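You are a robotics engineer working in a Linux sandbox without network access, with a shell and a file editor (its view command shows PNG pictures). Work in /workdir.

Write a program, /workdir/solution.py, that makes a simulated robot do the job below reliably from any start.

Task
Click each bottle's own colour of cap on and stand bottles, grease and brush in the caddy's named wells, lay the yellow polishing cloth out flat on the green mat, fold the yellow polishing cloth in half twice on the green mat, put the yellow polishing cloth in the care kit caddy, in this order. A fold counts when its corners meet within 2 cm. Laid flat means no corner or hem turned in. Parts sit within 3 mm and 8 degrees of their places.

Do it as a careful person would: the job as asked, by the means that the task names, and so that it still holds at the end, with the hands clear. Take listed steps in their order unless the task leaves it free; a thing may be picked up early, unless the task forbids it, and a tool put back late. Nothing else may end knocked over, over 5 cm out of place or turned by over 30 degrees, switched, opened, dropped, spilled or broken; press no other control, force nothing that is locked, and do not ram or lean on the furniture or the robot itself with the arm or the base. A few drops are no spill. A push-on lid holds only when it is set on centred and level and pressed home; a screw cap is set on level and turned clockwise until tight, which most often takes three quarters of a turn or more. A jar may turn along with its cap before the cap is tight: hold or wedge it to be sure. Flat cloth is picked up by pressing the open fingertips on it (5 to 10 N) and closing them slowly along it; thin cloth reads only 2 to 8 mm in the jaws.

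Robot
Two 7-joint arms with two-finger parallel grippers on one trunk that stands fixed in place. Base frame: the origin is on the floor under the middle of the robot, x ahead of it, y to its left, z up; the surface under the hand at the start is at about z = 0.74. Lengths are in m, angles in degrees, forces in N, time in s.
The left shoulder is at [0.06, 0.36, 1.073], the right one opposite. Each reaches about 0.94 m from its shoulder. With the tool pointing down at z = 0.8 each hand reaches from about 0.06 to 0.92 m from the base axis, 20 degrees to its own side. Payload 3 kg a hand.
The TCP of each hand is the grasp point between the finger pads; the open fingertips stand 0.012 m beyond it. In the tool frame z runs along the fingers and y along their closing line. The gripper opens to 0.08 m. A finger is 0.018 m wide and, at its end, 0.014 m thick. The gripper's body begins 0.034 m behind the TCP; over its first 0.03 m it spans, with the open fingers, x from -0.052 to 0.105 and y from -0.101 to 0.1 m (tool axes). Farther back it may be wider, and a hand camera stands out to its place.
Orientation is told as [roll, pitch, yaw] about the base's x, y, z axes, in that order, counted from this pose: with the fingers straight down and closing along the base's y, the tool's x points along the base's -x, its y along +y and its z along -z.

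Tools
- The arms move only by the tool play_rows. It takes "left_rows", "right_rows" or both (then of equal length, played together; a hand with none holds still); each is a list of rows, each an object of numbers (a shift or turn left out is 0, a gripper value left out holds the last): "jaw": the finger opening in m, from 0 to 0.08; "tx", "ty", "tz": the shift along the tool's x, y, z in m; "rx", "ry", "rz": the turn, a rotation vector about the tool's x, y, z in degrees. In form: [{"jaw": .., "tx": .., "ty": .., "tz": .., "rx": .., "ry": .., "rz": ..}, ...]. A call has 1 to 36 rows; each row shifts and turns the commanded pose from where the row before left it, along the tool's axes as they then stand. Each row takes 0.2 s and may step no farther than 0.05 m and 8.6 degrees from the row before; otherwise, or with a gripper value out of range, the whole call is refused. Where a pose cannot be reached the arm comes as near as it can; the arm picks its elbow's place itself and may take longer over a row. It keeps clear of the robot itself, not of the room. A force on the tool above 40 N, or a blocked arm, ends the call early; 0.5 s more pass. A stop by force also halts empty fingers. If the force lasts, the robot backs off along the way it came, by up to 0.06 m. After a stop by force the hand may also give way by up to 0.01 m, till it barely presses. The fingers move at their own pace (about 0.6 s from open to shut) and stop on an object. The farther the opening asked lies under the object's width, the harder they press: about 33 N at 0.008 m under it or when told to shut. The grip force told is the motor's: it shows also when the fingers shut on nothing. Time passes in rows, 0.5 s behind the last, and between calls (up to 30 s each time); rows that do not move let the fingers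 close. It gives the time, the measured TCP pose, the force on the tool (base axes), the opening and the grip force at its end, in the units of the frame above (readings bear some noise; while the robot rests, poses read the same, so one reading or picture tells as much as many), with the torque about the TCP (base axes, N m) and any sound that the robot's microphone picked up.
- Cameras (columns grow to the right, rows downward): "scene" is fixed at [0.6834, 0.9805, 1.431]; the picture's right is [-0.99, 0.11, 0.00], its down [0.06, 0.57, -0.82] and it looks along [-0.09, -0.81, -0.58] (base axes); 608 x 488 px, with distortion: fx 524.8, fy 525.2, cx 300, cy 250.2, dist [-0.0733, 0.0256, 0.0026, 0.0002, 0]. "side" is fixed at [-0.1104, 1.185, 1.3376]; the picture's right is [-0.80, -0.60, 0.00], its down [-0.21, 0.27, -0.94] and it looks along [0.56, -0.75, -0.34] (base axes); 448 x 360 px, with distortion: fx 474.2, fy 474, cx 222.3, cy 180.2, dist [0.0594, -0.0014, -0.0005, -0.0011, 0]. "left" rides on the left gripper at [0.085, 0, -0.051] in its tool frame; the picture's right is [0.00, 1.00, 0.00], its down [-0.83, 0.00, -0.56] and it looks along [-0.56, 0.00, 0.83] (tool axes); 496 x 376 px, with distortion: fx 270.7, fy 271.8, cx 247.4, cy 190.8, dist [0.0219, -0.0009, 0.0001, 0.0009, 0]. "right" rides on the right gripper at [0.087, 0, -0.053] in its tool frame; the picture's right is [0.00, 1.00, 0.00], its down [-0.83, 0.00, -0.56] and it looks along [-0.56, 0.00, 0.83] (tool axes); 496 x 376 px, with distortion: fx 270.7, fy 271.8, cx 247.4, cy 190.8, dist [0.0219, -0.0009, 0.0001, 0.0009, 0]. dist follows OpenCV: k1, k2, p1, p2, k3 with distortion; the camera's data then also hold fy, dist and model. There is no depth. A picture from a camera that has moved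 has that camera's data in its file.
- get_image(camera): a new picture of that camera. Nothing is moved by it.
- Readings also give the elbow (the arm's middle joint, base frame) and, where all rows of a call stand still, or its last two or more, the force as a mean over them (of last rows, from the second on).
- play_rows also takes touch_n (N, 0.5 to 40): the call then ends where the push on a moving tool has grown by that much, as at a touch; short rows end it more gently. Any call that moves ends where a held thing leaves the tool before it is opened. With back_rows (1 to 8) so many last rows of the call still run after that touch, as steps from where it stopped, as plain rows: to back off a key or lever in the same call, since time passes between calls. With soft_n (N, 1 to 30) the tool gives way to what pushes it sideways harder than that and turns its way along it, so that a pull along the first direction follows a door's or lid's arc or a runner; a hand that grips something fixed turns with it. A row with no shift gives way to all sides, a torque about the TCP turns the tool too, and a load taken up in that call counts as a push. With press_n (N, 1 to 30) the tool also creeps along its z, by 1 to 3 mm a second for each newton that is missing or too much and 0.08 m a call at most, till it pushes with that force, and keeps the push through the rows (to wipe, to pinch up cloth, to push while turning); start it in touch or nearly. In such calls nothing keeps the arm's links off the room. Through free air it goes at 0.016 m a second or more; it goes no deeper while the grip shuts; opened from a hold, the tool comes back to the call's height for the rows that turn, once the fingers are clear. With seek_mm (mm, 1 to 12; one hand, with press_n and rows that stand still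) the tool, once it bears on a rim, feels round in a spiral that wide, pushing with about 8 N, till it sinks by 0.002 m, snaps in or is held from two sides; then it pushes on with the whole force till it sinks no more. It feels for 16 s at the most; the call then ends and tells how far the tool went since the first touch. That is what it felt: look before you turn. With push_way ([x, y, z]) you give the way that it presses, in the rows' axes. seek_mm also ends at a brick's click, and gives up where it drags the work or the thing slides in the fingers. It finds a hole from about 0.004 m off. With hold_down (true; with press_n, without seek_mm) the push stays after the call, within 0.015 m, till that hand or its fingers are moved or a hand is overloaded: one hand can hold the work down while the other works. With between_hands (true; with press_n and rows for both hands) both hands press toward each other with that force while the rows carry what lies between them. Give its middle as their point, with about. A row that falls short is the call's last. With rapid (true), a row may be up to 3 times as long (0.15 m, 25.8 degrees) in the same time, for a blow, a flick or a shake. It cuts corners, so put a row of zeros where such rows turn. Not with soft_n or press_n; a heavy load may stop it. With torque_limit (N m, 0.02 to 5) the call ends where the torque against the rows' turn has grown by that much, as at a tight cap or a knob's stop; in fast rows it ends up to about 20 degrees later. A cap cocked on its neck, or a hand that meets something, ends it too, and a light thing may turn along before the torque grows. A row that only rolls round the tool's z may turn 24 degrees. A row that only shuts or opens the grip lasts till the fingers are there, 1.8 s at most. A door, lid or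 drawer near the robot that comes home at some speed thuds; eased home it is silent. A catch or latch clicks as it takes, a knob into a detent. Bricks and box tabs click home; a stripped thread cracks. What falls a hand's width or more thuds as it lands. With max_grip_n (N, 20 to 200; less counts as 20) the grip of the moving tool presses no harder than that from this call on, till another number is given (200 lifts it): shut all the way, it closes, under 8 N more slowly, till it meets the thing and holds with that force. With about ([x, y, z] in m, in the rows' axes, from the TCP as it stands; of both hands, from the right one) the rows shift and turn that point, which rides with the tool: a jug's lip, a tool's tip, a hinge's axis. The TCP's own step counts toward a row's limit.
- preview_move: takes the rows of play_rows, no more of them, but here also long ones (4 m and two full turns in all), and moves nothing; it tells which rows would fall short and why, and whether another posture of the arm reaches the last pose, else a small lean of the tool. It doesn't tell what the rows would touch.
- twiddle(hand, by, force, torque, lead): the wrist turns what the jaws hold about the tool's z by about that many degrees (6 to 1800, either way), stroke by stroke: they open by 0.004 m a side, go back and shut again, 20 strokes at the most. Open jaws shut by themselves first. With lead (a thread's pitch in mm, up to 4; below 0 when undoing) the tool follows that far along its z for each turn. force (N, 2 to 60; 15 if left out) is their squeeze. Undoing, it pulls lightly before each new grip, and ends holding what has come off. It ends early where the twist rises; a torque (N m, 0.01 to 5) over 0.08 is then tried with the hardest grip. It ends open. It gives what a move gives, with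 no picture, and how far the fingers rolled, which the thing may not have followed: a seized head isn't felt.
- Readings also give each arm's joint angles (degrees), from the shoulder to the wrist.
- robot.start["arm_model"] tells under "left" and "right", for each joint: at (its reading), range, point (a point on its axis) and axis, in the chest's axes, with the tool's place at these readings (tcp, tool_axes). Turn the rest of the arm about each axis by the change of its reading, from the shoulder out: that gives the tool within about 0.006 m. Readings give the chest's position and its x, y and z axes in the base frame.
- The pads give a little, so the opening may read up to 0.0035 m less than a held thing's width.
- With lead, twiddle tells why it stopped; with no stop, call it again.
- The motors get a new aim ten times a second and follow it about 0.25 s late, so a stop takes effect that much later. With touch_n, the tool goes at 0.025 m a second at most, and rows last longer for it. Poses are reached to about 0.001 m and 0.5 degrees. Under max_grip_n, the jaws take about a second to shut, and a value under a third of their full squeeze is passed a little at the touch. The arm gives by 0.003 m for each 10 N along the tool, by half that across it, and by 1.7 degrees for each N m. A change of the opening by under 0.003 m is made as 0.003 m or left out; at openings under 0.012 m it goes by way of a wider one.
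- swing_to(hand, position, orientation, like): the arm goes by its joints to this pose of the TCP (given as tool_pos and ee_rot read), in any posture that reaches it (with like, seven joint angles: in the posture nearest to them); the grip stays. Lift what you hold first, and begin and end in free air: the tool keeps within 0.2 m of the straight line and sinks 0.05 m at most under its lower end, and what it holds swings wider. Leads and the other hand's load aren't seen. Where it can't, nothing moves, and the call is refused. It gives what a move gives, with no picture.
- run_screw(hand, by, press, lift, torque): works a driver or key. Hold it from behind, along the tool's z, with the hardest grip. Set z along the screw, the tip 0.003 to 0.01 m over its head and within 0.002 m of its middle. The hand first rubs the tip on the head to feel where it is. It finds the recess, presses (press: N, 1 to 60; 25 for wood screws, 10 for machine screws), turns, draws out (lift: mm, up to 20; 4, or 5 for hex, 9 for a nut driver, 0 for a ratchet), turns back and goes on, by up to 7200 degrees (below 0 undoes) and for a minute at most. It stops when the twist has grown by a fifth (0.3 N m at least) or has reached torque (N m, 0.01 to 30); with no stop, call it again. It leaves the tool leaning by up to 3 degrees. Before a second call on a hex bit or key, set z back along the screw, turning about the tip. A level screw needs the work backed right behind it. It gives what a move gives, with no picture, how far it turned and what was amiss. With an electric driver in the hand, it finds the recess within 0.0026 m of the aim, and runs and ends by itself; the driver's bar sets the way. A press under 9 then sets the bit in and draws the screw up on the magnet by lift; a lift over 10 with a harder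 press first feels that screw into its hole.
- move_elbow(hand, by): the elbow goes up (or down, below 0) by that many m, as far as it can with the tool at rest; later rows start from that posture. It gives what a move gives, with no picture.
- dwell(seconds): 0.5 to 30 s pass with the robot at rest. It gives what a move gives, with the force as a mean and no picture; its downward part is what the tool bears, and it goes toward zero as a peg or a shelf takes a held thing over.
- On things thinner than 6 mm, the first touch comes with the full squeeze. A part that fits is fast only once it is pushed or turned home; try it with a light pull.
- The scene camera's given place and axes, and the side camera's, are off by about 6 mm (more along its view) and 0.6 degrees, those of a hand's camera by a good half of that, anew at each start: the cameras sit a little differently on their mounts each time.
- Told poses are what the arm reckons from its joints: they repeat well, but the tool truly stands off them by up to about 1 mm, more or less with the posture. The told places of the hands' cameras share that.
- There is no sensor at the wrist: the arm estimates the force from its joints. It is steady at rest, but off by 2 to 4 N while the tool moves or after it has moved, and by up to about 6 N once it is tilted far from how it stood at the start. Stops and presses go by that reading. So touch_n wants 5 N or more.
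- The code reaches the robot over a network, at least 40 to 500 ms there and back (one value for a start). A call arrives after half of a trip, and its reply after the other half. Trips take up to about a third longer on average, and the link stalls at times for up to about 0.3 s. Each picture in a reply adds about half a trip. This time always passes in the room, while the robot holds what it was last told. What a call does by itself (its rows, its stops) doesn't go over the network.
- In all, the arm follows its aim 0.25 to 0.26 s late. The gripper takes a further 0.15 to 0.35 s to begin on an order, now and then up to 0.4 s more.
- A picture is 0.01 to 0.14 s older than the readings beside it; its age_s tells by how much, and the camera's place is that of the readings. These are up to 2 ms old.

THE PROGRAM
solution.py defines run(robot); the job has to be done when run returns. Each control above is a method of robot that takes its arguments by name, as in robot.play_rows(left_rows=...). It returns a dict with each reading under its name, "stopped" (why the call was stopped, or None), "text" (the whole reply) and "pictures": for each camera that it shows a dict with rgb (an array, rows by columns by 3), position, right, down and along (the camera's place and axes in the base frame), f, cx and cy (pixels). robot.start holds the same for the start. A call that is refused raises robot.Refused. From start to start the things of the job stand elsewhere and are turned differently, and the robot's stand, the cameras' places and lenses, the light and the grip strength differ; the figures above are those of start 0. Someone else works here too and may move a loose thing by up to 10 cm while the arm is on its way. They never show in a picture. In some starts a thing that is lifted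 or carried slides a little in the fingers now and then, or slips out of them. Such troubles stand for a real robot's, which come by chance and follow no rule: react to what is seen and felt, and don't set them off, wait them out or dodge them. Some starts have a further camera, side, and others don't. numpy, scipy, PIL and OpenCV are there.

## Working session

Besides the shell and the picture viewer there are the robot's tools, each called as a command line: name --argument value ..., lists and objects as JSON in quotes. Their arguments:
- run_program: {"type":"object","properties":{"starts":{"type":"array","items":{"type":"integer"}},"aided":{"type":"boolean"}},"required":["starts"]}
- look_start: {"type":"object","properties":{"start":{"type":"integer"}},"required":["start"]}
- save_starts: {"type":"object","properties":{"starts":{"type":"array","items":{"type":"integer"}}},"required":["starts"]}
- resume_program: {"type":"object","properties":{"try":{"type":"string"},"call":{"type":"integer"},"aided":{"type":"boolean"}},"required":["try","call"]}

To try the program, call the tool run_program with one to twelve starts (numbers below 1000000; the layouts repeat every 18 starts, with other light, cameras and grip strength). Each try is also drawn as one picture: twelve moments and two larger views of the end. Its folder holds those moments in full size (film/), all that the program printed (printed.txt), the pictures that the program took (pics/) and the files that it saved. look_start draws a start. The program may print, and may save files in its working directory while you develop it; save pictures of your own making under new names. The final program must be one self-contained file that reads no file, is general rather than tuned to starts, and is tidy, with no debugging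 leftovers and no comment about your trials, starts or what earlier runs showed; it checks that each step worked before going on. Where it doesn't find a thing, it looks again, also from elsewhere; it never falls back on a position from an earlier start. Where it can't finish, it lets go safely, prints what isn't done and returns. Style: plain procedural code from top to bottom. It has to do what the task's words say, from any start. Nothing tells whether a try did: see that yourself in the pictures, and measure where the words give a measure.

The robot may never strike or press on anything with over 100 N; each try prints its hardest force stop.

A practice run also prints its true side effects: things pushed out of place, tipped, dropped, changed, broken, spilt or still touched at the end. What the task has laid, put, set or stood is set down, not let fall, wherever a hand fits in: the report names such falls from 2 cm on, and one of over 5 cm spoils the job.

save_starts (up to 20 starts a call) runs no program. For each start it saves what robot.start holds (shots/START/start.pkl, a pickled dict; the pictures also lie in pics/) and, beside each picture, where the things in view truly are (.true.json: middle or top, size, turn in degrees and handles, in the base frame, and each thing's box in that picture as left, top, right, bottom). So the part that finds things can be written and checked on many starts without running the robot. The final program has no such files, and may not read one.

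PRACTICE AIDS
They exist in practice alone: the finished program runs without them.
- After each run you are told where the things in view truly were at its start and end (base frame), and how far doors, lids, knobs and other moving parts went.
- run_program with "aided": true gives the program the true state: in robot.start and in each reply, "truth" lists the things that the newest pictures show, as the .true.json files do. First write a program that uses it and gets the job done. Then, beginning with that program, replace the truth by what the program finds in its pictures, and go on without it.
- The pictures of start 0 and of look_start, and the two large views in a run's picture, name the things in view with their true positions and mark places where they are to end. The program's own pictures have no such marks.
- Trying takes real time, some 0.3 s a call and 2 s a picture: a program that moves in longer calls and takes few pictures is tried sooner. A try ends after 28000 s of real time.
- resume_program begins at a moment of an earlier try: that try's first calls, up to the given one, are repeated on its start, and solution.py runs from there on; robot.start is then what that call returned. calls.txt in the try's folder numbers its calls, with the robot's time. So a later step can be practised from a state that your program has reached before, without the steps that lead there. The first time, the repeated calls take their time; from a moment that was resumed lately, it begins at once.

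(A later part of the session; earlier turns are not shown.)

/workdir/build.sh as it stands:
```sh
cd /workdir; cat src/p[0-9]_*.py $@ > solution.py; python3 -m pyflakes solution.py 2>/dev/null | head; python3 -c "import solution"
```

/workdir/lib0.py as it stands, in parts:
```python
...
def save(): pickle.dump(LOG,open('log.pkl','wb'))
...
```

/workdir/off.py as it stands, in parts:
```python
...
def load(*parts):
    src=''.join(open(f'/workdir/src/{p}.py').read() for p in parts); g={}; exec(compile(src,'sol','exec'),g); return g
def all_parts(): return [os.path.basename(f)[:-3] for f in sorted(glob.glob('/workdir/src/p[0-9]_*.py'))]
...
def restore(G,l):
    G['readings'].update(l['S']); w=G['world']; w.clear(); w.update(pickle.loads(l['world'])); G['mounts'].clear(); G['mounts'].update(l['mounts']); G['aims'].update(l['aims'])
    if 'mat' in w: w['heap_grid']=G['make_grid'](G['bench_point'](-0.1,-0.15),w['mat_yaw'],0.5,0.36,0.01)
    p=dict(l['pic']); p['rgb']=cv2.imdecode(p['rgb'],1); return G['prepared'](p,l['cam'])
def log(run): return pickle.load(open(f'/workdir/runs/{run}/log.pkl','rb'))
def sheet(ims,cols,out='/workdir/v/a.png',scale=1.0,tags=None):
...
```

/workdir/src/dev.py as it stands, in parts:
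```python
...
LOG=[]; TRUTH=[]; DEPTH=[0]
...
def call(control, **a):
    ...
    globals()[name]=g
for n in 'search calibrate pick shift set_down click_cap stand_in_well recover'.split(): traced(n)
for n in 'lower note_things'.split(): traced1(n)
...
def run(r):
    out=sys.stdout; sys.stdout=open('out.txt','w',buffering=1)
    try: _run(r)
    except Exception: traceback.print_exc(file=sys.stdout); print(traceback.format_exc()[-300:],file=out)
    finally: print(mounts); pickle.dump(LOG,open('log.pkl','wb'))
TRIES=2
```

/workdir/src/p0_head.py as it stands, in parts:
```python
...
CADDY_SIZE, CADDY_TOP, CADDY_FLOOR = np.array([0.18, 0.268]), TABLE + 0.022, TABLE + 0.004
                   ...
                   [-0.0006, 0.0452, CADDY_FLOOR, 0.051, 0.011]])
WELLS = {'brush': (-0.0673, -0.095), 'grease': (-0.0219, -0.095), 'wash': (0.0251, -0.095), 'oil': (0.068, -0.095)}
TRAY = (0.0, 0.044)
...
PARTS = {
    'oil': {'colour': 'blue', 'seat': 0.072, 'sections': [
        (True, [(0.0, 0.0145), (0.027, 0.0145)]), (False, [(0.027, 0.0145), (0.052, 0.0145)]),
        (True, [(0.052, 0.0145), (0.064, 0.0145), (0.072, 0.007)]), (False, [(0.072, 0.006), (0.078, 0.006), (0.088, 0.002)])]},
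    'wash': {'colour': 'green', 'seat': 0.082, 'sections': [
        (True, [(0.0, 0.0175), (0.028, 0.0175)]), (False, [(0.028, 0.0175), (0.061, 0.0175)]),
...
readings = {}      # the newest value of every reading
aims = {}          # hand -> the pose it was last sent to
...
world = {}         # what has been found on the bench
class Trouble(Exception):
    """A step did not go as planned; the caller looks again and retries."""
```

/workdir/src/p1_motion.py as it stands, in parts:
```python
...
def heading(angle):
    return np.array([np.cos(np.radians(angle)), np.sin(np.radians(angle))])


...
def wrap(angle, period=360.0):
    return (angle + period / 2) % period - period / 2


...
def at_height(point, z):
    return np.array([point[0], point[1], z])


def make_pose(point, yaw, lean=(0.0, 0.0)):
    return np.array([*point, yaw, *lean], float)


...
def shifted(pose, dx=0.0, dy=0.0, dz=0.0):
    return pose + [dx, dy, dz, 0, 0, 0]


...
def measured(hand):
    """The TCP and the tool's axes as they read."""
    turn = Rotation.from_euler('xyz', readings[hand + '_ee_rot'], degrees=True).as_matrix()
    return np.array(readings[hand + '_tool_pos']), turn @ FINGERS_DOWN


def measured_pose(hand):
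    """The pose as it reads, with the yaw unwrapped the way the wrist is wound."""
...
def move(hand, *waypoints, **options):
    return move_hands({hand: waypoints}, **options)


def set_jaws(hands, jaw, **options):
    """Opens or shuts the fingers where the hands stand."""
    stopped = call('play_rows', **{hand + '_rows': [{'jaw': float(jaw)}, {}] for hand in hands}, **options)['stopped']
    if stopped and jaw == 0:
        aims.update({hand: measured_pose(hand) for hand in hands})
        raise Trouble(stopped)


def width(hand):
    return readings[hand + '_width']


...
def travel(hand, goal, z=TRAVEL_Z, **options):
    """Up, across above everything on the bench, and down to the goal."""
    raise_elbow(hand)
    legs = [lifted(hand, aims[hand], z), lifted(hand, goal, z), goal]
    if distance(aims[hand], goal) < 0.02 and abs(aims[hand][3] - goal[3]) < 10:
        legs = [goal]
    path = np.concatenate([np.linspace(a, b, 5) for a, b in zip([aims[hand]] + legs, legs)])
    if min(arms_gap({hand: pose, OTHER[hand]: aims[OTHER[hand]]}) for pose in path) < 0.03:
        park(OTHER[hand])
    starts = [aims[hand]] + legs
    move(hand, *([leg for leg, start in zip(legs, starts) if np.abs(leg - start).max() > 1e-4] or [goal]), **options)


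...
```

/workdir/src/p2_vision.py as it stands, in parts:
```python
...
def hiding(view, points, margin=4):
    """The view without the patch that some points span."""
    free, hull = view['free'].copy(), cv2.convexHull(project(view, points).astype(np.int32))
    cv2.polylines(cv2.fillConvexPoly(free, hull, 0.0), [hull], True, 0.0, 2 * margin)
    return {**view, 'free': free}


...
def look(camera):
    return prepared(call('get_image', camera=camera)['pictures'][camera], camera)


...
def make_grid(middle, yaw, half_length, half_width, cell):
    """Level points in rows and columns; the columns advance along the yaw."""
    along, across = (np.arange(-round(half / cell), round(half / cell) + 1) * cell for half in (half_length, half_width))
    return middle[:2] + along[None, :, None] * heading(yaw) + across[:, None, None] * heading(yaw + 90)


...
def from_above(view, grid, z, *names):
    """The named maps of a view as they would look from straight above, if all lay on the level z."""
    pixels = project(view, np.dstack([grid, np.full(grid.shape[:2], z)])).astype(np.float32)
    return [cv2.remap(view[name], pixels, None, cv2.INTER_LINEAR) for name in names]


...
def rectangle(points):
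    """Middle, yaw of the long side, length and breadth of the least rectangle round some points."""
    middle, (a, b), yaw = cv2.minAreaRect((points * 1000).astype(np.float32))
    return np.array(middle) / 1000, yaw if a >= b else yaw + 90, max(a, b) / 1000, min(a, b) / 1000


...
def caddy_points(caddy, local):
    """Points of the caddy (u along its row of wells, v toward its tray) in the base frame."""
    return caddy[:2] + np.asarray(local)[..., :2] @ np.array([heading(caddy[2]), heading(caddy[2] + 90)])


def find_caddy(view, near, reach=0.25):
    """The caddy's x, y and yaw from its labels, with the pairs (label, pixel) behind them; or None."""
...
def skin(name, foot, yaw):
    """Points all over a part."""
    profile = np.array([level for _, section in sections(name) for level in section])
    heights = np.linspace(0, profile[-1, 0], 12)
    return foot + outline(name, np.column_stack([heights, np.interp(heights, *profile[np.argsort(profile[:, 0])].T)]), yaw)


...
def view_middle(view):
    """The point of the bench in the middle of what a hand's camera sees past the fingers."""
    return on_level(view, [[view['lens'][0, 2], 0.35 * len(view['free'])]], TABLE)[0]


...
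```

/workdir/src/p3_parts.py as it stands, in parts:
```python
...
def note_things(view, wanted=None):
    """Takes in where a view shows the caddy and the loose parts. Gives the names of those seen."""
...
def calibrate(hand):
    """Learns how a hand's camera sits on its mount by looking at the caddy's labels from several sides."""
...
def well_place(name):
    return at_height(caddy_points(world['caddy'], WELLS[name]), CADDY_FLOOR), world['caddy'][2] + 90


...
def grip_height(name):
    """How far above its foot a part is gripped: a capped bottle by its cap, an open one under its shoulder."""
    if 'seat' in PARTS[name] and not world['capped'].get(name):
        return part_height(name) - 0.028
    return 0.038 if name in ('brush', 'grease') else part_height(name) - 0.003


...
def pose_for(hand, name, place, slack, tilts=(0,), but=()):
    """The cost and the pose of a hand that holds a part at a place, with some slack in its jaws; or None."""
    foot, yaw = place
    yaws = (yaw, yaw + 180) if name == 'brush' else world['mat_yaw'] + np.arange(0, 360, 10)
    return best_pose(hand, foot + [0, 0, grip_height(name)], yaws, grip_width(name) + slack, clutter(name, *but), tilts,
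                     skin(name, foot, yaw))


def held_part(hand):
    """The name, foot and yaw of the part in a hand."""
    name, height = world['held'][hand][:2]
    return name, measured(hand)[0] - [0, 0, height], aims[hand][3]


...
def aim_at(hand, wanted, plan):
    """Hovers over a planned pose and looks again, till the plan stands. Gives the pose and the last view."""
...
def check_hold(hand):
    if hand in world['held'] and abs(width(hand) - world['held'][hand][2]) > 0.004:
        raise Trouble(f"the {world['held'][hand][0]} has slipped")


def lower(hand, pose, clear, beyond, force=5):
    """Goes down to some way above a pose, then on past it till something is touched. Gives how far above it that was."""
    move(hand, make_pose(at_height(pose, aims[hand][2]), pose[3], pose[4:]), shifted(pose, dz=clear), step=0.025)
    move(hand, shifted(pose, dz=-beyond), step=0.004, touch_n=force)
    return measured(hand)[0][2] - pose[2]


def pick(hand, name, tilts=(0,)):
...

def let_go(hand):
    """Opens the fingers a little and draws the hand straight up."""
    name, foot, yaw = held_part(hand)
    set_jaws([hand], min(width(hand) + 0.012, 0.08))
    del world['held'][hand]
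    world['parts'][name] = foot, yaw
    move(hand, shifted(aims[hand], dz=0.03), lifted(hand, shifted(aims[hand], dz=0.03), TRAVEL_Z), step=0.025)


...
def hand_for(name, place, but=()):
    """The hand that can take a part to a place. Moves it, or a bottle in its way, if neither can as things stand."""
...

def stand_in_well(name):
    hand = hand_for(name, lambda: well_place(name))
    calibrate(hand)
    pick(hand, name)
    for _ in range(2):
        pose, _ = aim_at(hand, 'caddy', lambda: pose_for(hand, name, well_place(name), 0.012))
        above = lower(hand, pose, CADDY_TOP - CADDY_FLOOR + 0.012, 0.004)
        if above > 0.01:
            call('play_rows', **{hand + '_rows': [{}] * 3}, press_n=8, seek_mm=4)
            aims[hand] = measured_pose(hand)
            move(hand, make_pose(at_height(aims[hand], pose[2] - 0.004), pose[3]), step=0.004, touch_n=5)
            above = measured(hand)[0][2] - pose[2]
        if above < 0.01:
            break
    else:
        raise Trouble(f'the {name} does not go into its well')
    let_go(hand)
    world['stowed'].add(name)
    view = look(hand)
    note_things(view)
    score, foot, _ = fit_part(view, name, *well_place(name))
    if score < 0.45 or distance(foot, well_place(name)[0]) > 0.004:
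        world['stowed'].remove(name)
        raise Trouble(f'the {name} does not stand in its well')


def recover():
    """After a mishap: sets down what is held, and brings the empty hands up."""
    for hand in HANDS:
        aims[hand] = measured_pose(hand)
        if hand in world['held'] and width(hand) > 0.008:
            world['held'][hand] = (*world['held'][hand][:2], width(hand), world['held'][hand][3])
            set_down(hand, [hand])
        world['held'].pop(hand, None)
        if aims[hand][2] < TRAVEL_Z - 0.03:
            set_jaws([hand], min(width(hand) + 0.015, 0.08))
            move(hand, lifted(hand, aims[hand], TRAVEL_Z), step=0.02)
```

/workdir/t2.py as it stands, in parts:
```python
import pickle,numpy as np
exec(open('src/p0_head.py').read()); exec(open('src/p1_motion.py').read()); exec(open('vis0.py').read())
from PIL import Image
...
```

View /workdir/v/a.png

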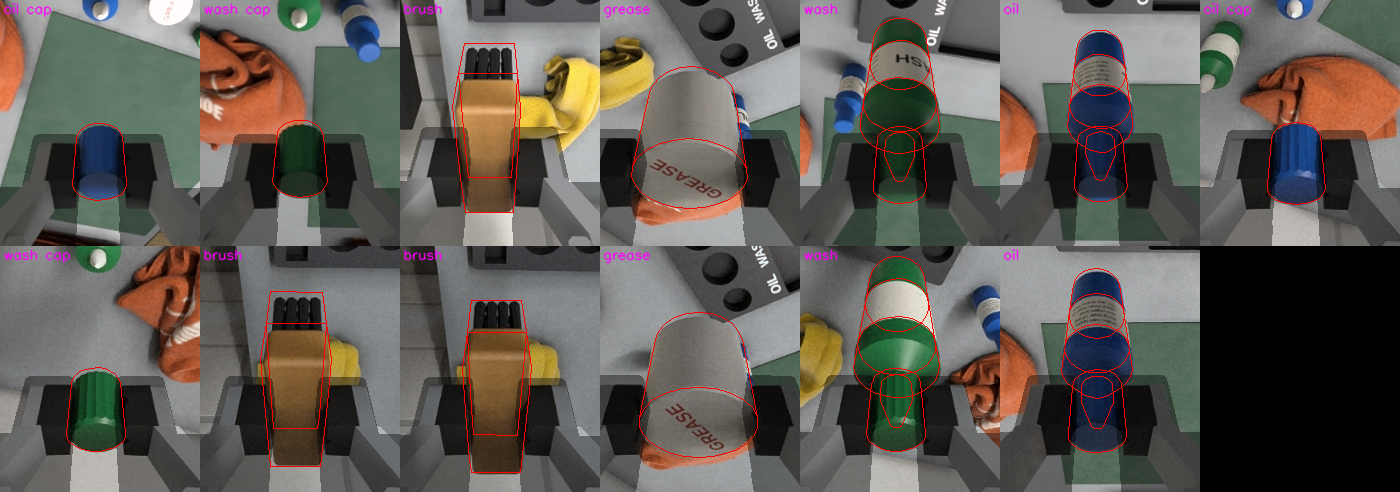

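```bash
cd /workdir; for s in 7 8 13 16; do echo "=== $s"; grep -E "stand_in_well|0\.0300,|since the first|Trying|meet" runs/013_start$s/out.txt | cut -c1-170; done; cat > t17.py <<'EOF'
from off import *
G=load(*all_parts()); globals().update(G)
TN={'oil':'oil bottle','wash':'wash bottle','brush':'chain brush','grease':'grease tub'}
for run in sorted(glob.glob('runs/013_start*')):
    L=log(run[5:])
    for k,l in enumerate(L):
        v=restore(G,l); hand=l['cam']
        if hand not in world['held'] or world['held'][hand][0] not in TN: continue
        name,foot,yaw=held_part(hand)
        c=[t for t in l['truth'] if t['name']=='care kit caddy' and 'centre' in t]
        t=[t for t in l['truth'] if t['name']==TN[name]][0]
        if not c: continue
        f=find_caddy(v,view_middle(v),0.25)
        if not f: continue
        tc=np.array([*c[0]['centre'][:2],c[0]['yaw']+180]); A=np.array([heading(yaw),heading(yaw+90)])
        ew=caddy_points(f[0],WELLS[name])-caddy_points(tc,WELLS[name]); eh=(np.array(t['centre'])-foot)[:2]
        print(run[-7:],k,name.ljust(7),hand[0],'well err',(A@ew*1000).round(1),'in hand',(A@eh*1000).round(1),'sum',(A@(ew+eh)*1000).round(1),'dyaw',round(wrap(f[0][2]-tc[2]),1),len(f[1]))
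EOF
python3 t17.py
```

```text
=== 7
stand_in_well (brush) t 72.9 #11
  lower (left,[0.4644, 0.0094, 0.782, -44.9471, 0.0, -0.0],0.0300,0.0040) -> 0.0177 t 90.8 #13
  ! 107.8 ['the left tool went since the first touch: [-0.0038, 0.0018, -0.0045]']
  lower (left,[0.4648, 0.0092, 0.782, -45.5617, 0.0, -0.0],0.0300,0.0040) -> 0.0147 t 114.7 #14
  ! 125.3 ['the left tool went since the first touch: [-0.0023, 0.0013, -0.013]', 'stopped in row 3 (left hand): it sank and bears again, or is held from two sides; the c
stand_in_well (grease) t 129.5 #15
  lower (left,[0.4983, 0.0399, 0.782, 15.0, 0.0, 0.0],0.0300,0.0040) -> 0.0179 t 146.2 #17
  ! 164.6 ['the left tool went since the first touch: [0.0005, 0.0023, 0.0]']
stand_in_well (wash) t 168.5 #18
  lower (left,[0.5345, 0.0761, 0.843, -25.0, 0.0, -0.0],0.0300,0.0040) -> -0.0009 t 184.6 #20
stand_in_well (oil) t 187.4 #21
  lower (left,[0.5655, 0.1056, 0.833, 45.0, 0.0, 0.0],0.0300,0.0040) -> -0.0004 t 204.0 #23
=== 8
stand_in_well (brush) t 81.0 #11
  lower (right,[0.4642, -0.0605, 0.782, -44.7828, 0.0, -0.0],0.0300,0.0040) -> -0.0002 t 99.1 #13
stand_in_well (grease) t 102.1 #14
Trying again: the grease is not where it was seen.
stand_in_well (grease) t 233.3 #29
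Trying again: the grease is not where it was seen.
    persist(stand_in_well, name)
=== 13
stand_in_well (brush) t 71.9 #10
    ! 77.1 ['left hand out of reach, approached as far as the arm can: row 22 (row 22: the arm would meet the other arm; short by 0.014 m and 2.0 degrees)']
Trying again: an arm fell short.
stand_in_well (brush) t 107.8 #17
  lower (left,[0.2846, -0.2725, 0.782, -89.8126, 0.0, -0.0],0.0300,0.0040) -> 0.0188 t 148.6 #23
  ! 153.5 ['the left tool went since the first touch: [0.0007, 0.0006, -0.0178]', 'stopped in row 3 (left hand): it sank and bears again, or is held from two sides; the c
stand_in_well (grease) t 157.8 #24
  lower (left,[0.3294, -0.2724, 0.782, -29.3563, 0.0, -0.0],0.0300,0.0040) -> 0.0004 t 176.4 #26
stand_in_well (wash) t 179.6 #27
  lower (right,[0.3767, -0.2707, 0.843, 10.6437, 0.0, 0.0],0.0300,0.0040) -> -0.0002 t 202.4 #29
stand_in_well (oil) t 205.0 #30
  lower (right,[0.4198, -0.2703, 0.833, 0.6437, 0.0, 0.0],0.0300,0.0040) -> 0.0007 t 220.4 #32
=== 16
stand_in_well (brush) t 96.6 #11
  lower (left,[0.4272, -0.0265, 0.782, -45.0099, 0.0, -0.0],0.0300,0.0040) -> -0.0009 t 137.2 #14
stand_in_well (grease) t 140.6 #15
  lower (left,[0.4595, 0.0055, 0.782, 15.0, 0.0, 0.0],0.0300,0.0040) -> 0.0042 t 163.1 #17
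stand_in_well (wash) t 166.4 #18
  lower (left,[0.4924, 0.039, 0.843, -35.0, 0.0, -0.0],0.0300,0.0040) -> 0.0001 t 185.9 #20
stand_in_well (oil) t 189.0 #21
  lower (left,[0.5226, 0.0693, 0.833, 45.0, 0.0, 0.0],0.0300,0.0040) -> -0.0009 t 208.2 #23
_start1 11 brush   r well err [ 1.6 -0.8] in hand [1.7 0.4] sum [ 3.3 -0.4] dyaw -0.0 4
start13 22 brush   l well err [ 2.5 -0.1] in hand [-0.3 -0.8] sum [ 2.2 -0.9] dyaw 0.2 4
start13 25 grease  l well err [ 0.6 -2.4] in hand [ 0.3 -0.7] sum [ 0.9 -3.1] dyaw 0.4 5
start13 28 wash    r well err [-0.6 -0.6] in hand [-0.5 -0.3] sum [-1. -1.] dyaw 0.6 3
start13 31 oil     r well err [-0.2 -0.3] in hand [1.7 0.3] sum [ 1.5 -0. ] dyaw 0.4 2
start16 13 brush   l well err [ 1.  -1.5] in hand [0.5 0.5] sum [ 1.5 -1. ] dyaw -0.0 4
start16 16 grease  l well err [-0.7 -1.7] in hand [2.3 0. ] sum [ 1.6 -1.7] dyaw 0.0 5
start16 19 wash    l well err [ 0.5 -1.6] in hand [1.3 0.6] sum [ 1.8 -1. ] dyaw -0.0 4
start16 22 oil     l well err [-1.6 -0.7] in hand [ 1.7 -0.4] sum [ 0.1 -1.1] dyaw 0.1 2
_start4 11 brush   r well err [ 1.4 -1.2] in hand [ 1.4 -0.2] sum [ 2.8 -1.3] dyaw 0.4 4
_start4 12 brush   r well err [ 0.6 -0.2] in hand [5.  0.3] sum [5.5 0. ] dyaw 0.2 4
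_start7 12 brush   l well err [1.8 0.7] in hand [1.6 0.8] sum [3.5 1.5] dyaw 0.1 4
_start7 13 brush   l well err [2.1 1.1] in hand [1.9 0.9] sum [4. 2.] dyaw 0.4 4
_start7 16 grease  l well err [ 0.8 -0.8] in hand [1.5 0. ] sum [ 2.3 -0.8] dyaw 0.3 5
_start7 19 wash    l well err [ 1.8 -0.3] in hand [-0.7 -0.2] sum [ 1.1 -0.5] dyaw 0.1 4
_start7 22 oil     l well err [ 0.2 -2.1] in hand [1.5 0.2] sum [ 1.7 -1.9] dyaw 0.0 2
_start8 12 brush   r well err [1.  1.4] in hand [ 1.  -0.3] sum [2.  1.1] dyaw 0.2 4
```

```bash
cd /workdir; cat > t18.py <<'EOF'
from off import *
G=load(*all_parts()); globals().update(G)
acc=0;wt=0;n=0; ims=[]
for run in sorted(glob.glob('runs/01[23]_start*')):
    if not os.path.exists(run+'/log.pkl'): continue
    L=log(run[5:]); seen=set()
    for k,l in enumerate(L):
        if 'aims' not in l: l['aims']={}
        key=tuple(np.round(l['S'][l['cam']+'_tool_pos'],2))
        if l['cam'] not in l['mounts'] or key in seen: continue
        seen.add(key)
        v=restore(G,l); hand=l['cam']
        if world['stowed']: continue
        f=find_caddy(v,view_middle(v),0.25)
        if not f or len(f[1])<4: continue
        if hand in world['held']: v=hiding(v,skin(*held_part(hand)),8)
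        c=f[0]; g=make_grid(caddy_points(c,(0,-0.085)),c[2],0.1,0.055,0.0002)
        li,fr=from_above(v,g,CADDY_TOP,'light','free')
        li=li-np.median(li[fr>0.9]); acc=acc+li*fr; wt=wt+fr; n+=1
m=acc/np.maximum(wt,1e-3); print(n)
im=np.dstack([np.clip(160+m*350,0,255)]*3).astype(np.uint8); im=np.ascontiguousarray(im)
np.save('v/caddy.npy',m)
for name,(u,vv) in WELLS.items():
    c=(round((u+0.1)/0.0002*16),round((vv+0.14)/0.0002*16))
    if name=='brush': cv2.rectangle(im,(c[0]-800,c[1]-2400),(c[0]+800,c[1]+2400),(255,0,0),1,cv2.LINE_AA,4)
    else: cv2.circle(im,c,round(PARTS[name]['sections'][0][1][0][1]/0.0002*16),(255,0,0),1,cv2.LINE_AA,4)
sheet([im],1,scale=1.3)
EOF
python3 t18.py
```

```text
13
```

View /workdir/v/a.png

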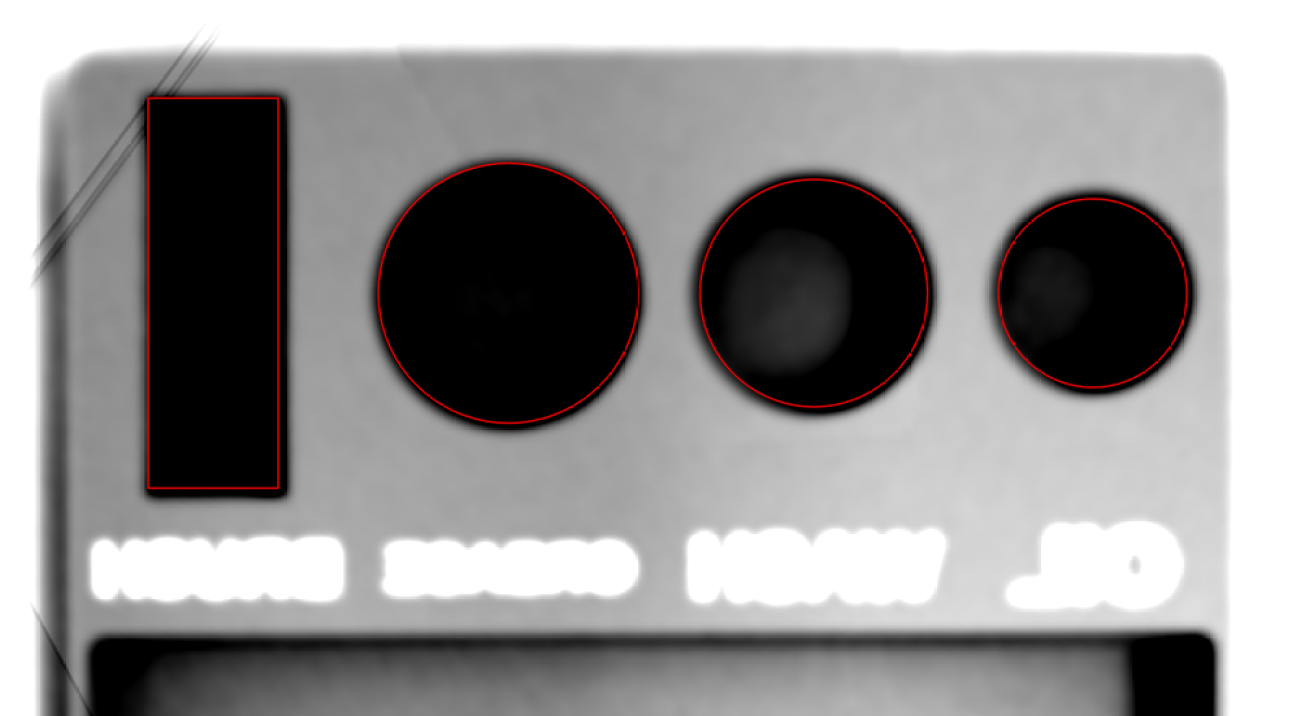

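```bash
cd /workdir; cat > t19.py <<'EOF'
import numpy as np,cv2
from scipy.ndimage import map_coordinates
from scipy.optimize import least_squares
m=np.exp(np.load('v/caddy.npy'))
W={'brush': (-0.0673, -0.095,0), 'grease': (-0.0219, -0.095,0.02), 'wash': (0.0251, -0.095,0.0175), 'oil': (0.068, -0.095,0.0145)}
def edge(p,d):
    s=np.arange(-0.003,0.004,0.00005); P=p+s[:,None]*d; y=map_coordinates(m,[(P[:,1]+0.14)/0.0002,(P[:,0]+0.1)/0.0002],order=1)
    g=np.clip(np.gradient(y),0,None); g=np.clip(g-0.3*g.max(),0,None); return p+d*np.average(s,weights=g)
for n,(u,v,r) in W.items():
    c=np.array([u,v])
    if n=='brush':
        e=[np.mean([edge(c+np.array([s*0.01,t]),np.array([s,0.]))[0] for t in np.linspace(-0.015,0.025,9)]) for s in(-1,1)]
        f=[np.mean([edge(c+np.array([t,s*0.03]),np.array([0.,s]))[1] for t in np.linspace(-0.003,0.007,5)]) for s in(-1,1)]
        print(n,np.mean(e),np.mean(f),np.diff(e),np.diff(f))
    else:
        P=np.array([edge(c+r*d,d) for a in np.radians(np.arange(0,360,10)) for d in [np.array([np.cos(a),np.sin(a)])]])
        print(n,least_squares(lambda x:np.linalg.norm(P-x[:2],axis=1)-x[2],[u,v,r]).x.round(5))
EOF
python3 t19.py
```

```text
brush -0.06694393960186598 -0.09441967491957068 [0.02158266] [0.06173017]
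grease [-0.0221  -0.0946   0.02059]
wash [ 0.02483 -0.09479  0.01858]
oil [ 0.06781 -0.09498  0.01558]
```

```bash
cd /workdir; sed -n 28,48p runs/013_start1/calls.txt | cut -c1-260
```

```text
28 54.9 s play_rows
29 55.1 s get_image
30 57.0 s play_rows
31 58.9 s play_rows
32 60.9 s play_rows
33 62.4 s play_rows
34 63.5 s play_rows
35 67.2 s play_rows
36 67.4 s get_image
37 69.9 s play_rows
38 72.3 s play_rows
39 74.2 s play_rows
40 76.4 s play_rows
41 77.8 s play_rows
42 80.5 s play_rows
43 80.7 s get_image
44 82.9 s play_rows
45 84.6 s play_rows
46 86.3 s play_rows
47 87.8 s play_rows
48 88.9 s play_rows
```

```bash
cd /workdir; python3 - <<'EOF'
p='src/p0_head.py'; s=open(p).read()
s=s.replace("WELLS = {'brush': (-0.0673, -0.095), 'grease': (-0.0219, -0.095), 'wash': (0.0251, -0.095), 'oil': (0.068, -0.095)}",
"WELLS = {'brush': (-0.0669, -0.0944), 'grease': (-0.0221, -0.0946), 'wash': (0.0248, -0.0948), 'oil': (0.0678, -0.095)}")
open(p,'w').write(s)
p='src/p1_motion.py'; s=open(p).read()
s=s.replace("for pose in path) < 0.03:","for pose in path) < 0.07:")
open(p,'w').write(s)
p='src/p3_parts.py'; s=open(p).read()
s=s.replace("return 0.038 if name in","return 0.0345 if name in")
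s=s.replace('''def lower(hand, pose, clear, beyond, force=5):
    """Goes down to some way above a pose, then on past it till something is touched. Gives how far above it that was."""
    move(hand, make_pose(at_height(pose, aims[hand][2]), pose[3], pose[4:]), shifted(pose, dz=clear), step=0.025)
''','''def come_over(hand, pose, clear):
    move(hand, make_pose(at_height(pose, aims[hand][2]), pose[3], pose[4:]), shifted(pose, dz=clear), step=0.025)


def lower(hand, pose, clear, beyond, force=5):
    """Goes down to some way above a pose, then on past it till something is touched. Gives how far above it that was."""
    come_over(hand, pose, clear)
''')
a=s.index("def stand_in_well"); b=s.index("    let_go(hand)\n    world['stowed'].add")
s=s[:a]+'''def into_well(hand, name):
    """Lowers the held part into its well, feeling for it if the part meets the rim. Tells whether it is in."""
    depth = CADDY_TOP - CADDY_FLOOR
    pose, _ = aim_at(hand, 'caddy', lambda: pose_for(hand, name, well_place(name), 0.012))
    come_over(hand, pose, depth + (0.05 if name in ('brush', 'grease') else 0.02))
    note_things(look(hand))
    check_hold(hand)
    foot, yaw = well_place(name)
    pose = make_pose(foot + [0, 0, world['held'][hand][1]], pose[3] + (name == 'brush') * wrap(yaw - pose[3], 180))
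    come_over(hand, pose, depth + 0.008)
    if move(hand, shifted(pose, dz=depth - 0.005), step=0.0015, touch_n=5):
        call('play_rows', **{hand + '_rows': [{}] * 3}, press_n=7, seek_mm=4)
        aims[hand] = measured_pose(hand)
    move(hand, make_pose(at_height(aims[hand], pose[2] - 0.004), pose[3]), step=0.004, touch_n=6)
    return measured(hand)[0][2] < pose[2] + 0.006


def stand_in_well(name):
    hand = hand_for(name, lambda: well_place(name))
    calibrate(hand)
    pick(hand, name)
    if not any(into_well(hand, name) for _ in range(3)):
        raise Trouble(f'the {name} does not go into its well')
'''+s[b:]
s=s.replace('''        if hand in world['held'] and width(hand) > 0.008:
''','''        if hand in world['held']:
            set_jaws([hand], 0.0)
        if hand in world['held'] and width(hand) > 0.008:
''')
open(p,'w').write(s)
p='src/dev.py'; s=open(p).read()
s=s.replace("    else:\n        extra","    else:\n        CALLS.append(dict(control=control,a={k:(v if not k.endswith('_rows') else len(v)) for k,v in a.items()},S={k:v for k,v in readings.items() if k not in('pictures','truth','arm_model')},aims=dict(aims),by=[f.name for f in traceback.extract_stack()[-7:-1]],n=len(LOG)))\n        extra")
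s=s.replace("LOG=[];","LOG=[]; CALLS=[];")
s=s.replace("pickle.dump(LOG,open('log.pkl','wb'))","pickle.dump(LOG,open('log.pkl','wb')); pickle.dump(CALLS,open('calls.pkl','wb'))")
s=s.replace("stand_in_well recover","stand_in_well into_well recover").replace("TRIES=2","TRIES=3")
open(p,'w').write(s)
EOF
bash build.sh src/dev.py
```

```text
(no output)
```

run_program --starts '[0,1,2,3,4,5,8,13]' --aided true

```text
start 0: the program ran to its end; ended at 184 s after 110 calls; force stops 0; side effects: none; picture: runs/014_start0/film.png
truly, at the start (base frame, m): oil bottle middle [0.67, 0.079, 0.784], turned -101.0 degrees; wash bottle middle [0.637, 0.018, 0.789], turned -35.0 degrees; grease tub middle [0.605, 0.12, 0.759], turned -133.0 degrees; chain brush middle [0.541, 0.165, 0.758], turned -118.0 degrees; bottle cap middle [0.451, 0.236, 0.75], turned 122.0 degrees; bottle cap middle [0.406, 0.271, 0.75], turned 111.0 degrees; yellow polishing cloth middle [0.589, -0.128, 0.756], its own corners [[0.588, -0.158, 0.741], [0.513, -0.096, 0.741], [0.575, -0.187, 0.772], [0.7, -0.217, 0.741]], 27% lying open; green mat top [0.709, 0.38, 0.742], turned 135.0 degrees; care kit caddy top [0.377, 0.121, 0.744], turned -135.0 degrees; care kit caddy middle [0.408, 0.09, 0.751], turned -135.0 degrees
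truly, at the end (base frame, m): oil bottle middle [0.519, 0.063, 0.788], turned -91.0 degrees; wash bottle middle [0.488, 0.032, 0.793], turned -25.0 degrees; grease tub middle [0.454, 0.001, 0.763], turned -64.0 degrees; chain brush middle [0.423, -0.03, 0.762], turned -136.0 degrees; bottle cap middle [0.519, 0.063, 0.826], turned 151.0 degrees; bottle cap middle [0.488, 0.032, 0.836], turned 101.0 degrees; yellow polishing cloth middle [0.589, -0.128, 0.756], its own corners [[0.588, -0.158, 0.741], [0.513, -0.096, 0.741], [0.575, -0.187, 0.772], [0.7, -0.217, 0.741]], 27% lying open; green mat top [0.709, 0.38, 0.742], turned 135.0 degrees; care kit caddy top [0.373, 0.116, 0.744], turned -136.0 degrees; care kit caddy middle [0.404, 0.085, 0.751], turned -136.0 degrees; orange t-shirt middle [0.799, 0.089, 0.762], its own corners (two of the hem, then the upper outer ends) [[0.818, 0.141, 0.743], [0.8, 0.082, 0.742], [0.732, 0.11, 0.741], [0.911, 0.039, 0.741]], the middle of its top edge [0.792, 0.032, 0.742], 22% lying open

start 1: the program ran to its end; ended at 182 s after 109 calls; force stops 0; side effects: none; picture: runs/014_start1/film.png
truly, at the start (base frame, m): oil bottle middle [0.608, 0.11, 0.784], turned -133.0 degrees; wash bottle middle [0.654, 0.0, 0.789], turned 94.0 degrees; grease tub middle [0.544, 0.149, 0.759], turned -122.0 degrees; chain brush middle [0.477, 0.229, 0.758], turned -60.0 degrees; bottle cap middle [0.408, 0.288, 0.75], turned -146.0 degrees; bottle cap middle [0.438, 0.323, 0.75], turned 42.0 degrees; yellow polishing cloth middle [0.632, -0.114, 0.755], its own corners [[0.617, -0.138, 0.741], [0.556, -0.068, 0.741], [0.617, -0.172, 0.759], [0.7, -0.228, 0.741]], 28% lying open; green mat top [0.709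, 0.38, 0.742], turned 135.0 degrees; care kit caddy top [0.377, 0.121, 0.744], turned -135.0 degrees; care kit caddy middle [0.408, 0.09, 0.751], turned -135.0 degrees; orange t-shirt middle [0.799, 0.089, 0.762], its own corners (two of the hem, then the upper outer ends) [[0.818, 0.141, 0.743], [0.8, 0.082, 0.742], [0.732, 0.11, 0.741], [0.911, 0.039, 0.741]], the middle of its top edge [0.792, 0.032, 0.742], 22% lying open
truly, at the end (base frame, m): oil bottle middle [0.524, 0.071, 0.788], turned -133.0 degrees; wash bottle middle [0.493, 0.039, 0.793], turned 104.0 degrees; grease tub middle [0.46, 0.007, 0.763], turned -92.0 degrees; chain brush middle [0.429, -0.026, 0.762], turned -135.0 degrees; bottle cap middle [0.524, 0.071, 0.826], turned -167.0 degrees; bottle cap middle [0.493, 0.039, 0.836], turned 12.0 degrees; yellow polishing cloth middle [0.632, -0.114, 0.755], its own corners [[0.617, -0.138, 0.741], [0.556, -0.068, 0.741], [0.617, -0.172, 0.759], [0.7, -0.228, 0.741]], 28% lying open; green mat top [0.709, 0.38, 0.742], turned 135.0 degrees; care kit caddy top [0.377, 0.121, 0.744], turned -135.0 degrees; care kit caddy middle [0.408, 0.09, 0.751], turned -135.0 degrees; orange t-shirt middle [0.799, 0.089, 0.762], its own corners (two of the hem, then the upper outer ends) [[0.818, 0.141, 0.743], [0.8, 0.082, 0.742], [0.732, 0.11, 0.741], [0.911, 0.039, 0.741]], the middle of its top edge [0.792, 0.032, 0.742], 22% lying open

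start 2: the program ran to its end; ended at 217 s after 123 calls; force stops 0; side effects: none; picture: runs/014_start2/film.png
truly, at the start (base frame, m): oil bottle middle [0.584, 0.092, 0.784], turned 117.0 degrees; wash bottle middle [0.718, -0.047, 0.789], turned -63.0 degrees; grease tub middle [0.553, 0.138, 0.759], turned -136.0 degrees; chain brush middle [0.521, 0.214, 0.758], turned -149.0 degrees; bottle cap middle [0.453, 0.256, 0.75], turned -6.0 degrees; bottle cap middle [0.428, 0.301, 0.75], turned 95.0 degrees; yellow polishing cloth middle [0.664, -0.158, 0.754], its own corners [[0.65, -0.181, 0.741], [0.594, -0.101, 0.741], [0.666, -0.245, 0.763], [0.742, -0.27, 0.741]], 28% lying open; green mat top [0.709, 0.38, 0.742], turned 135.0 degrees; care kit caddy top [0.377, 0.121, 0.744], turned -135.0 degrees; care kit caddy middle [0.408, 0.09, 0.751], turned -135.0 degrees; orange t-shirt middle [0.799, 0.089, 0.762], its own corners (two of the hem, then the upper outer ends) [[0.818, 0.141, 0.743], [0.8, 0.082, 0.742], [0.732, 0.11, 0.741], [0.911, 0.039, 0.741]], the middle of its top edge [0.792, 0.032, 0.742], 22% lying open
truly, at the end (base frame, m): oil bottle middle [0.525, 0.07, 0.788], turned -173.0 degrees; wash bottle middle [0.494, 0.04, 0.793], turned -63.0 degrees; grease tub middle [0.461, 0.006, 0.763], turned -156.0 degrees; chain brush middle [0.429, -0.027, 0.762], turned -135.0 degrees; bottle cap middle [0.525, 0.07, 0.826], turned 54.0 degrees; bottle cap middle [0.494, 0.04, 0.836], turned 75.0 degrees; yellow polishing cloth middle [0.664, -0.158, 0.754], its own corners [[0.65, -0.181, 0.741], [0.594, -0.101, 0.741], [0.666, -0.245, 0.763], [0.742, -0.27, 0.741]], 28% lying open; green mat top [0.709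, 0.38, 0.742], turned 135.0 degrees; care kit caddy top [0.377, 0.121, 0.744], turned -135.0 degrees; care kit caddy middle [0.408, 0.09, 0.751], turned -135.0 degrees; orange t-shirt middle [0.799, 0.089, 0.762], its own corners (two of the hem, then the upper outer ends) [[0.818, 0.141, 0.743], [0.8, 0.082, 0.742], [0.732, 0.11, 0.741], [0.911, 0.039, 0.741]], the middle of its top edge [0.792, 0.032, 0.742], 22% lying open

start 3: the program ran to its end; ended at 224 s after 133 calls; force stops 0; side effects: none; picture: runs/014_start3/film.png
truly, at the start (base frame, m): oil bottle middle [0.531, 0.209, 0.784], turned 16.0 degrees; wash bottle middle [0.45, 0.25, 0.789], turned 35.0 degrees; grease tub middle [0.587, 0.103, 0.759], turned -133.0 degrees; chain brush middle [0.779, -0.045, 0.758], turned 76.0 degrees; bottle cap middle [0.342, 0.255, 0.75], turned -21.0 degrees; bottle cap middle [0.563, 0.165, 0.75], turned 30.0 degrees; yellow polishing cloth middle [0.571, -0.099, 0.755], its own corners [[0.567, -0.127, 0.741], [0.505, -0.051, 0.741], [0.522, -0.148, 0.746], [0.665, -0.21, 0.741]], 29% lying open; green mat top [0.709, 0.38, 0.742], turned 135.0 degrees; care kit caddy top [0.377, 0.121, 0.744], turned -135.0 degrees; care kit caddy middle [0.408, 0.09, 0.751], turned -135.0 degrees; orange t-shirt middle [0.799, 0.089, 0.762], its own corners (two of the hem, then the upper outer ends) [[0.818, 0.141, 0.743], [0.8, 0.082, 0.742], [0.732, 0.11, 0.741], [0.911, 0.039, 0.741]], the middle of its top edge [0.792, 0.032, 0.742], 22% lying open
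truly, at the end (base frame, m): oil bottle middle [0.524, 0.07, 0.788], turned 77.0 degrees; wash bottle middle [0.493, 0.04, 0.793], turned 25.0 degrees; grease tub middle [0.461, 0.006, 0.763], turned -123.0 degrees; chain brush middle [0.429, -0.027, 0.762], turned 45.0 degrees; bottle cap middle [0.524, 0.07, 0.826], turned -41.0 degrees; bottle cap middle [0.493, 0.04, 0.836], turned 30.0 degrees; yellow polishing cloth middle [0.571, -0.099, 0.755], its own corners [[0.567, -0.127, 0.741], [0.505, -0.051, 0.741], [0.522, -0.148, 0.746], [0.665, -0.21, 0.741]], 29% lying open; green mat top [0.709, 0.38, 0.742], turned 135.0 degrees; care kit caddy top [0.377, 0.12, 0.744], turned -135.0 degrees; care kit caddy middle [0.408, 0.09, 0.751], turned -135.0 degrees; orange t-shirt middle [0.799, 0.089, 0.762], its own corners (two of the hem, then the upper outer ends) [[0.818, 0.141, 0.743], [0.8, 0.082, 0.742], [0.732, 0.11, 0.741], [0.911, 0.039, 0.741]], the middle of its top edge [0.792, 0.032, 0.742], 22% lying open

start 4: the program ran to its end; ended at 173 s after 111 calls; force stops 0; side effects: none; picture: runs/014_start4/film.png
truly, at the start (base frame, m): oil bottle middle [0.797, -0.101, 0.784], turned -41.0 degrees; wash bottle middle [0.719, 0.009, 0.789], turned 12.0 degrees; grease tub middle [0.65, 0.063, 0.759], turned -115.0 degrees; chain brush middle [0.55, 0.169, 0.758], turned -133.0 degrees; bottle cap middle [0.602, 0.113, 0.75], turned -6.0 degrees; bottle cap middle [0.472, 0.238, 0.75], turned 24.0 degrees; yellow polishing cloth middle [0.673, -0.162, 0.756], its own corners [[0.66, -0.191, 0.741], [0.603, -0.105, 0.741], [0.601, -0.195, 0.776], [0.763, -0.276, 0.744]], 27% lying open; green mat top [0.78, 0.309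, 0.742], turned 135.0 degrees; care kit caddy top [0.448, 0.05, 0.744], turned -135.0 degrees; care kit caddy middle [0.479, 0.019, 0.751], turned -135.0 degrees; orange t-shirt middle [0.87, 0.019, 0.762], its own corners (two of the hem, then the upper outer ends) [[0.889, 0.071, 0.743], [0.871, 0.012, 0.742], [0.803, 0.039, 0.741], [0.982, -0.032, 0.741]], the middle of its top edge [0.862, -0.038, 0.742], 22% lying open
truly, at the end (base frame, m): oil bottle middle [0.595, 0.001, 0.788], turned -21.0 degrees; wash bottle middle [0.564, -0.03, 0.793], turned 12.0 degrees; grease tub middle [0.532, -0.063, 0.763], turned -45.0 degrees; chain brush middle [0.501, -0.096, 0.762], turned -135.0 degrees; bottle cap middle [0.595, 0.001, 0.826], turned 34.0 degrees; bottle cap middle [0.564, -0.03, 0.836], turned 54.0 degrees; yellow polishing cloth middle [0.673, -0.162, 0.756], its own corners [[0.66, -0.191, 0.741], [0.603, -0.105, 0.741], [0.601, -0.195, 0.776], [0.763, -0.276, 0.744]], 27% lying open; green mat top [0.78, 0.309, 0.742], turned 135.0 degrees; care kit caddy top [0.448, 0.05, 0.744], turned -135.0 degrees; care kit caddy middle [0.479, 0.02, 0.751], turned -135.0 degrees; orange t-shirt middle [0.87, 0.019, 0.762], its own corners (two of the hem, then the upper outer ends) [[0.889, 0.071, 0.743], [0.871, 0.012, 0.742], [0.803, 0.039, 0.741], [0.982, -0.032, 0.741]], the middle of its top edge [0.862, -0.038, 0.742], 22% lying open

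start 5: the program ran to its end; ended at 191 s after 90 calls; force stops 0; side effects: none; picture: runs/014_start5/film.png
truly, at the start (base frame, m): oil bottle middle [0.792, -0.112, 0.784], turned 151.0 degrees; wash bottle middle [0.719, -0.002, 0.789], turned -125.0 degrees; grease tub middle [0.67, 0.052, 0.759], turned 162.0 degrees; chain brush middle [0.538, 0.155, 0.758], turned 69.0 degrees; bottle cap middle [0.607, 0.096, 0.75], turned -160.0 degrees; bottle cap middle [0.498, 0.224, 0.75], turned -37.0 degrees; yellow polishing cloth middle [0.684, -0.206, 0.755], its own corners [[0.655, -0.229, 0.744], [0.608, -0.153, 0.741], [0.663, -0.26, 0.748], [0.766, -0.321, 0.741]], 26% lying open; green mat top [0.78, 0.309, 0.742], turned 135.0 degrees; care kit caddy top [0.448, 0.05, 0.744], turned -135.0 degrees; care kit caddy middle [0.479, 0.019, 0.751], turned -135.0 degrees
truly, at the end (base frame, m): oil bottle middle [0.793, -0.112, 0.784], turned 151.0 degrees; wash bottle middle [0.72, -0.002, 0.789], turned -125.0 degrees; grease tub middle [0.67, 0.052, 0.759], turned 162.0 degrees; chain brush middle [0.5, -0.098, 0.762], turned 45.0 degrees; bottle cap middle [0.793, -0.112, 0.822], turned -160.0 degrees; bottle cap middle [0.72, -0.002, 0.832], turned -87.0 degrees; yellow polishing cloth middle [0.684, -0.206, 0.755], its own corners [[0.655, -0.229, 0.744], [0.608, -0.153, 0.741], [0.663, -0.26, 0.748], [0.766, -0.321, 0.741]], 26% lying open; green mat top [0.78, 0.309, 0.742], turned 135.0 degrees; care kit caddy top [0.448, 0.05, 0.744], turned -135.0 degrees; care kit caddy middle [0.479, 0.019, 0.751], turned -135.0 degrees; orange t-shirt middle [0.87, 0.019, 0.762], its own corners (two of the hem, then the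 upper outer ends) [[0.889, 0.071, 0.743], [0.871, 0.012, 0.742], [0.803, 0.039, 0.741], [0.982, -0.032, 0.741]], the middle of its top edge [0.862, -0.038, 0.742], 22% lying open
"solution.py", line 1115, in run
    try: _run(r)
         ~~~~^^^
  File "solution.py", line 1071, in run
    persist(stand_in_well, name)
    ~~~~~~~^^^^^^^^^^^^^^^^^^^^^
  File "solution.py", line 1055, in persist
    raise Trouble('it failed five times')
<run_path>.Trouble: it failed five times

start 8: the program ran to its end; ended at 253 s after 136 calls; force stops 0; side effects: none; picture: runs/014_start8/film.png
truly, at the start (base frame, m): oil bottle middle [0.642, 0.052, 0.784], turned -144.0 degrees; wash bottle middle [0.589, -0.037, 0.789], turned 43.0 degrees; grease tub middle [0.595, 0.087, 0.759], turned 49.0 degrees; chain brush middle [0.538, 0.159, 0.758], turned 99.0 degrees; bottle cap middle [0.506, 0.215, 0.75], turned -51.0 degrees; bottle cap middle [0.685, -0.041, 0.75], turned -105.0 degrees; yellow polishing cloth middle [0.689, -0.172, 0.754], its own corners [[0.671, -0.208, 0.741], [0.602, -0.151, 0.742], [0.738, -0.158, 0.76], [0.832, -0.204, 0.741]], 23% lying open; green mat top [0.744, 0.345, 0.742], turned 135.0 degrees; care kit caddy top [0.413, 0.085, 0.744], turned -135.0 degrees; care kit caddy middle [0.443, 0.054, 0.751], turned -135.0 degrees; orange t-shirt middle [0.834, 0.054, 0.762], its own corners (two of the hem, then the upper outer ends) [[0.854, 0.106, 0.743], [0.836, 0.047, 0.742], [0.768, 0.075, 0.741], [0.947, 0.004, 0.741]], the middle of its top edge [0.827, -0.003, 0.742], 22% lying open
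truly, at the end (base frame, m): oil bottle middle [0.56, 0.036, 0.788], turned -84.0 degrees; wash bottle middle [0.529, 0.005, 0.793], turned 50.0 degrees; grease tub middle [0.497, -0.028, 0.763], turned 49.0 degrees; chain brush middle [0.465, -0.061, 0.762], turned 45.0 degrees; bottle cap middle [0.56, 0.036, 0.826], turned -21.0 degrees; bottle cap middle [0.529, 0.005, 0.836], turned 138.0 degrees; yellow polishing cloth middle [0.689, -0.172, 0.754], its own corners [[0.671, -0.208, 0.741], [0.602, -0.151, 0.742], [0.738, -0.158, 0.76], [0.832, -0.204, 0.741]], 23% lying open; green mat top [0.744, 0.345, 0.742], turned 135.0 degrees; care kit caddy top [0.413, 0.085, 0.744], turned -135.0 degrees; care kit caddy middle [0.443, 0.055, 0.751], turned -135.0 degrees; orange t-shirt middle [0.834, 0.054, 0.762], its own corners (two of the hem, then the upper outer ends) [[0.854, 0.106, 0.743], [0.836, 0.047, 0.742], [0.768, 0.075, 0.741], [0.947, 0.004, 0.741]], the middle of its top edge [0.827, -0.003, 0.742], 22% lying open

start 13: the program ran to its end; ended at 126 s after 72 calls; force stops 0; side effects: none; picture: runs/014_start13/film.png
truly, at the start (base frame, m): oil bottle middle [0.501, -0.307, 0.784], turned -174.0 degrees; wash bottle middle [0.473, -0.364, 0.789], turned -130.0 degrees; grease tub middle [0.489, -0.241, 0.759], turned -170.0 degrees; chain brush middle [0.474, -0.086, 0.758], turned 170.0 degrees; bottle cap middle [0.519, -0.046, 0.75], turned -172.0 degrees; bottle cap middle [0.519, -0.176, 0.75], turned 72.0 degrees; yellow polishing cloth middle [0.362, -0.442, 0.755], its own corners [[0.345, -0.456, 0.741], [0.361, -0.363, 0.741], [0.28, -0.47, 0.767], [0.361, -0.592, 0.741]], 29% lying open; green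 mat top [0.77, -0.182, 0.742], turned 90.0 degrees; care kit caddy top [0.352, -0.131, 0.744], turned -180.0 degrees; orange t-shirt middle [0.628, -0.452, 0.762], its own corners (two of the hem, then the upper outer ends) [[0.679, -0.428, 0.743], [0.624, -0.458, 0.742], [0.596, -0.39, 0.741], [0.672, -0.567, 0.741]], the middle of its top edge [0.583, -0.487, 0.742], 22% lying open; care kit caddy middle [0.352, -0.175, 0.751], turned -180.0 degrees
truly, at the end (base frame, m): oil bottle middle [0.502, -0.308, 0.784], turned -174.0 degrees; wash bottle middle [0.472, -0.365, 0.789], turned -130.0 degrees; grease tub middle [0.489, -0.241, 0.759], turned -170.0 degrees; chain brush middle [0.474, -0.086, 0.758], turned 170.0 degrees; bottle cap middle [0.502, -0.308, 0.822], turned 168.0 degrees; bottle cap middle [0.472, -0.365, 0.832], turned 32.0 degrees; yellow polishing cloth middle [0.362, -0.442, 0.755], its own corners [[0.345, -0.456, 0.741], [0.361, -0.363, 0.741], [0.28, -0.47, 0.767], [0.361, -0.592, 0.741]], 29% lying open; green mat top [0.77, -0.182, 0.742], turned 90.0 degrees; care kit caddy top [0.352, -0.131, 0.744], turned -180.0 degrees; care kit caddy middle [0.352, -0.175, 0.751], turned -180.0 degrees; orange t-shirt middle [0.628, -0.452, 0.762], its own corners (two of the hem, then the upper outer ends) [[0.679, -0.428, 0.743], [0.624, -0.458, 0.742], [0.596, -0.39, 0.741], [0.672, -0.567, 0.741]], the middle of its top edge [0.583, -0.487, 0.742], 22% lying open
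"solution.py", line 1115, in run
    try: _run(r)
         ~~~~^^^
  File "solution.py", line 1071, in run
    persist(stand_in_well, name)
    ~~~~~~~^^^^^^^^^^^^^^^^^^^^^
  File "solution.py", line 1055, in persist
    raise Trouble('it failed five times')
<run_path>.Trouble: it failed five times
```

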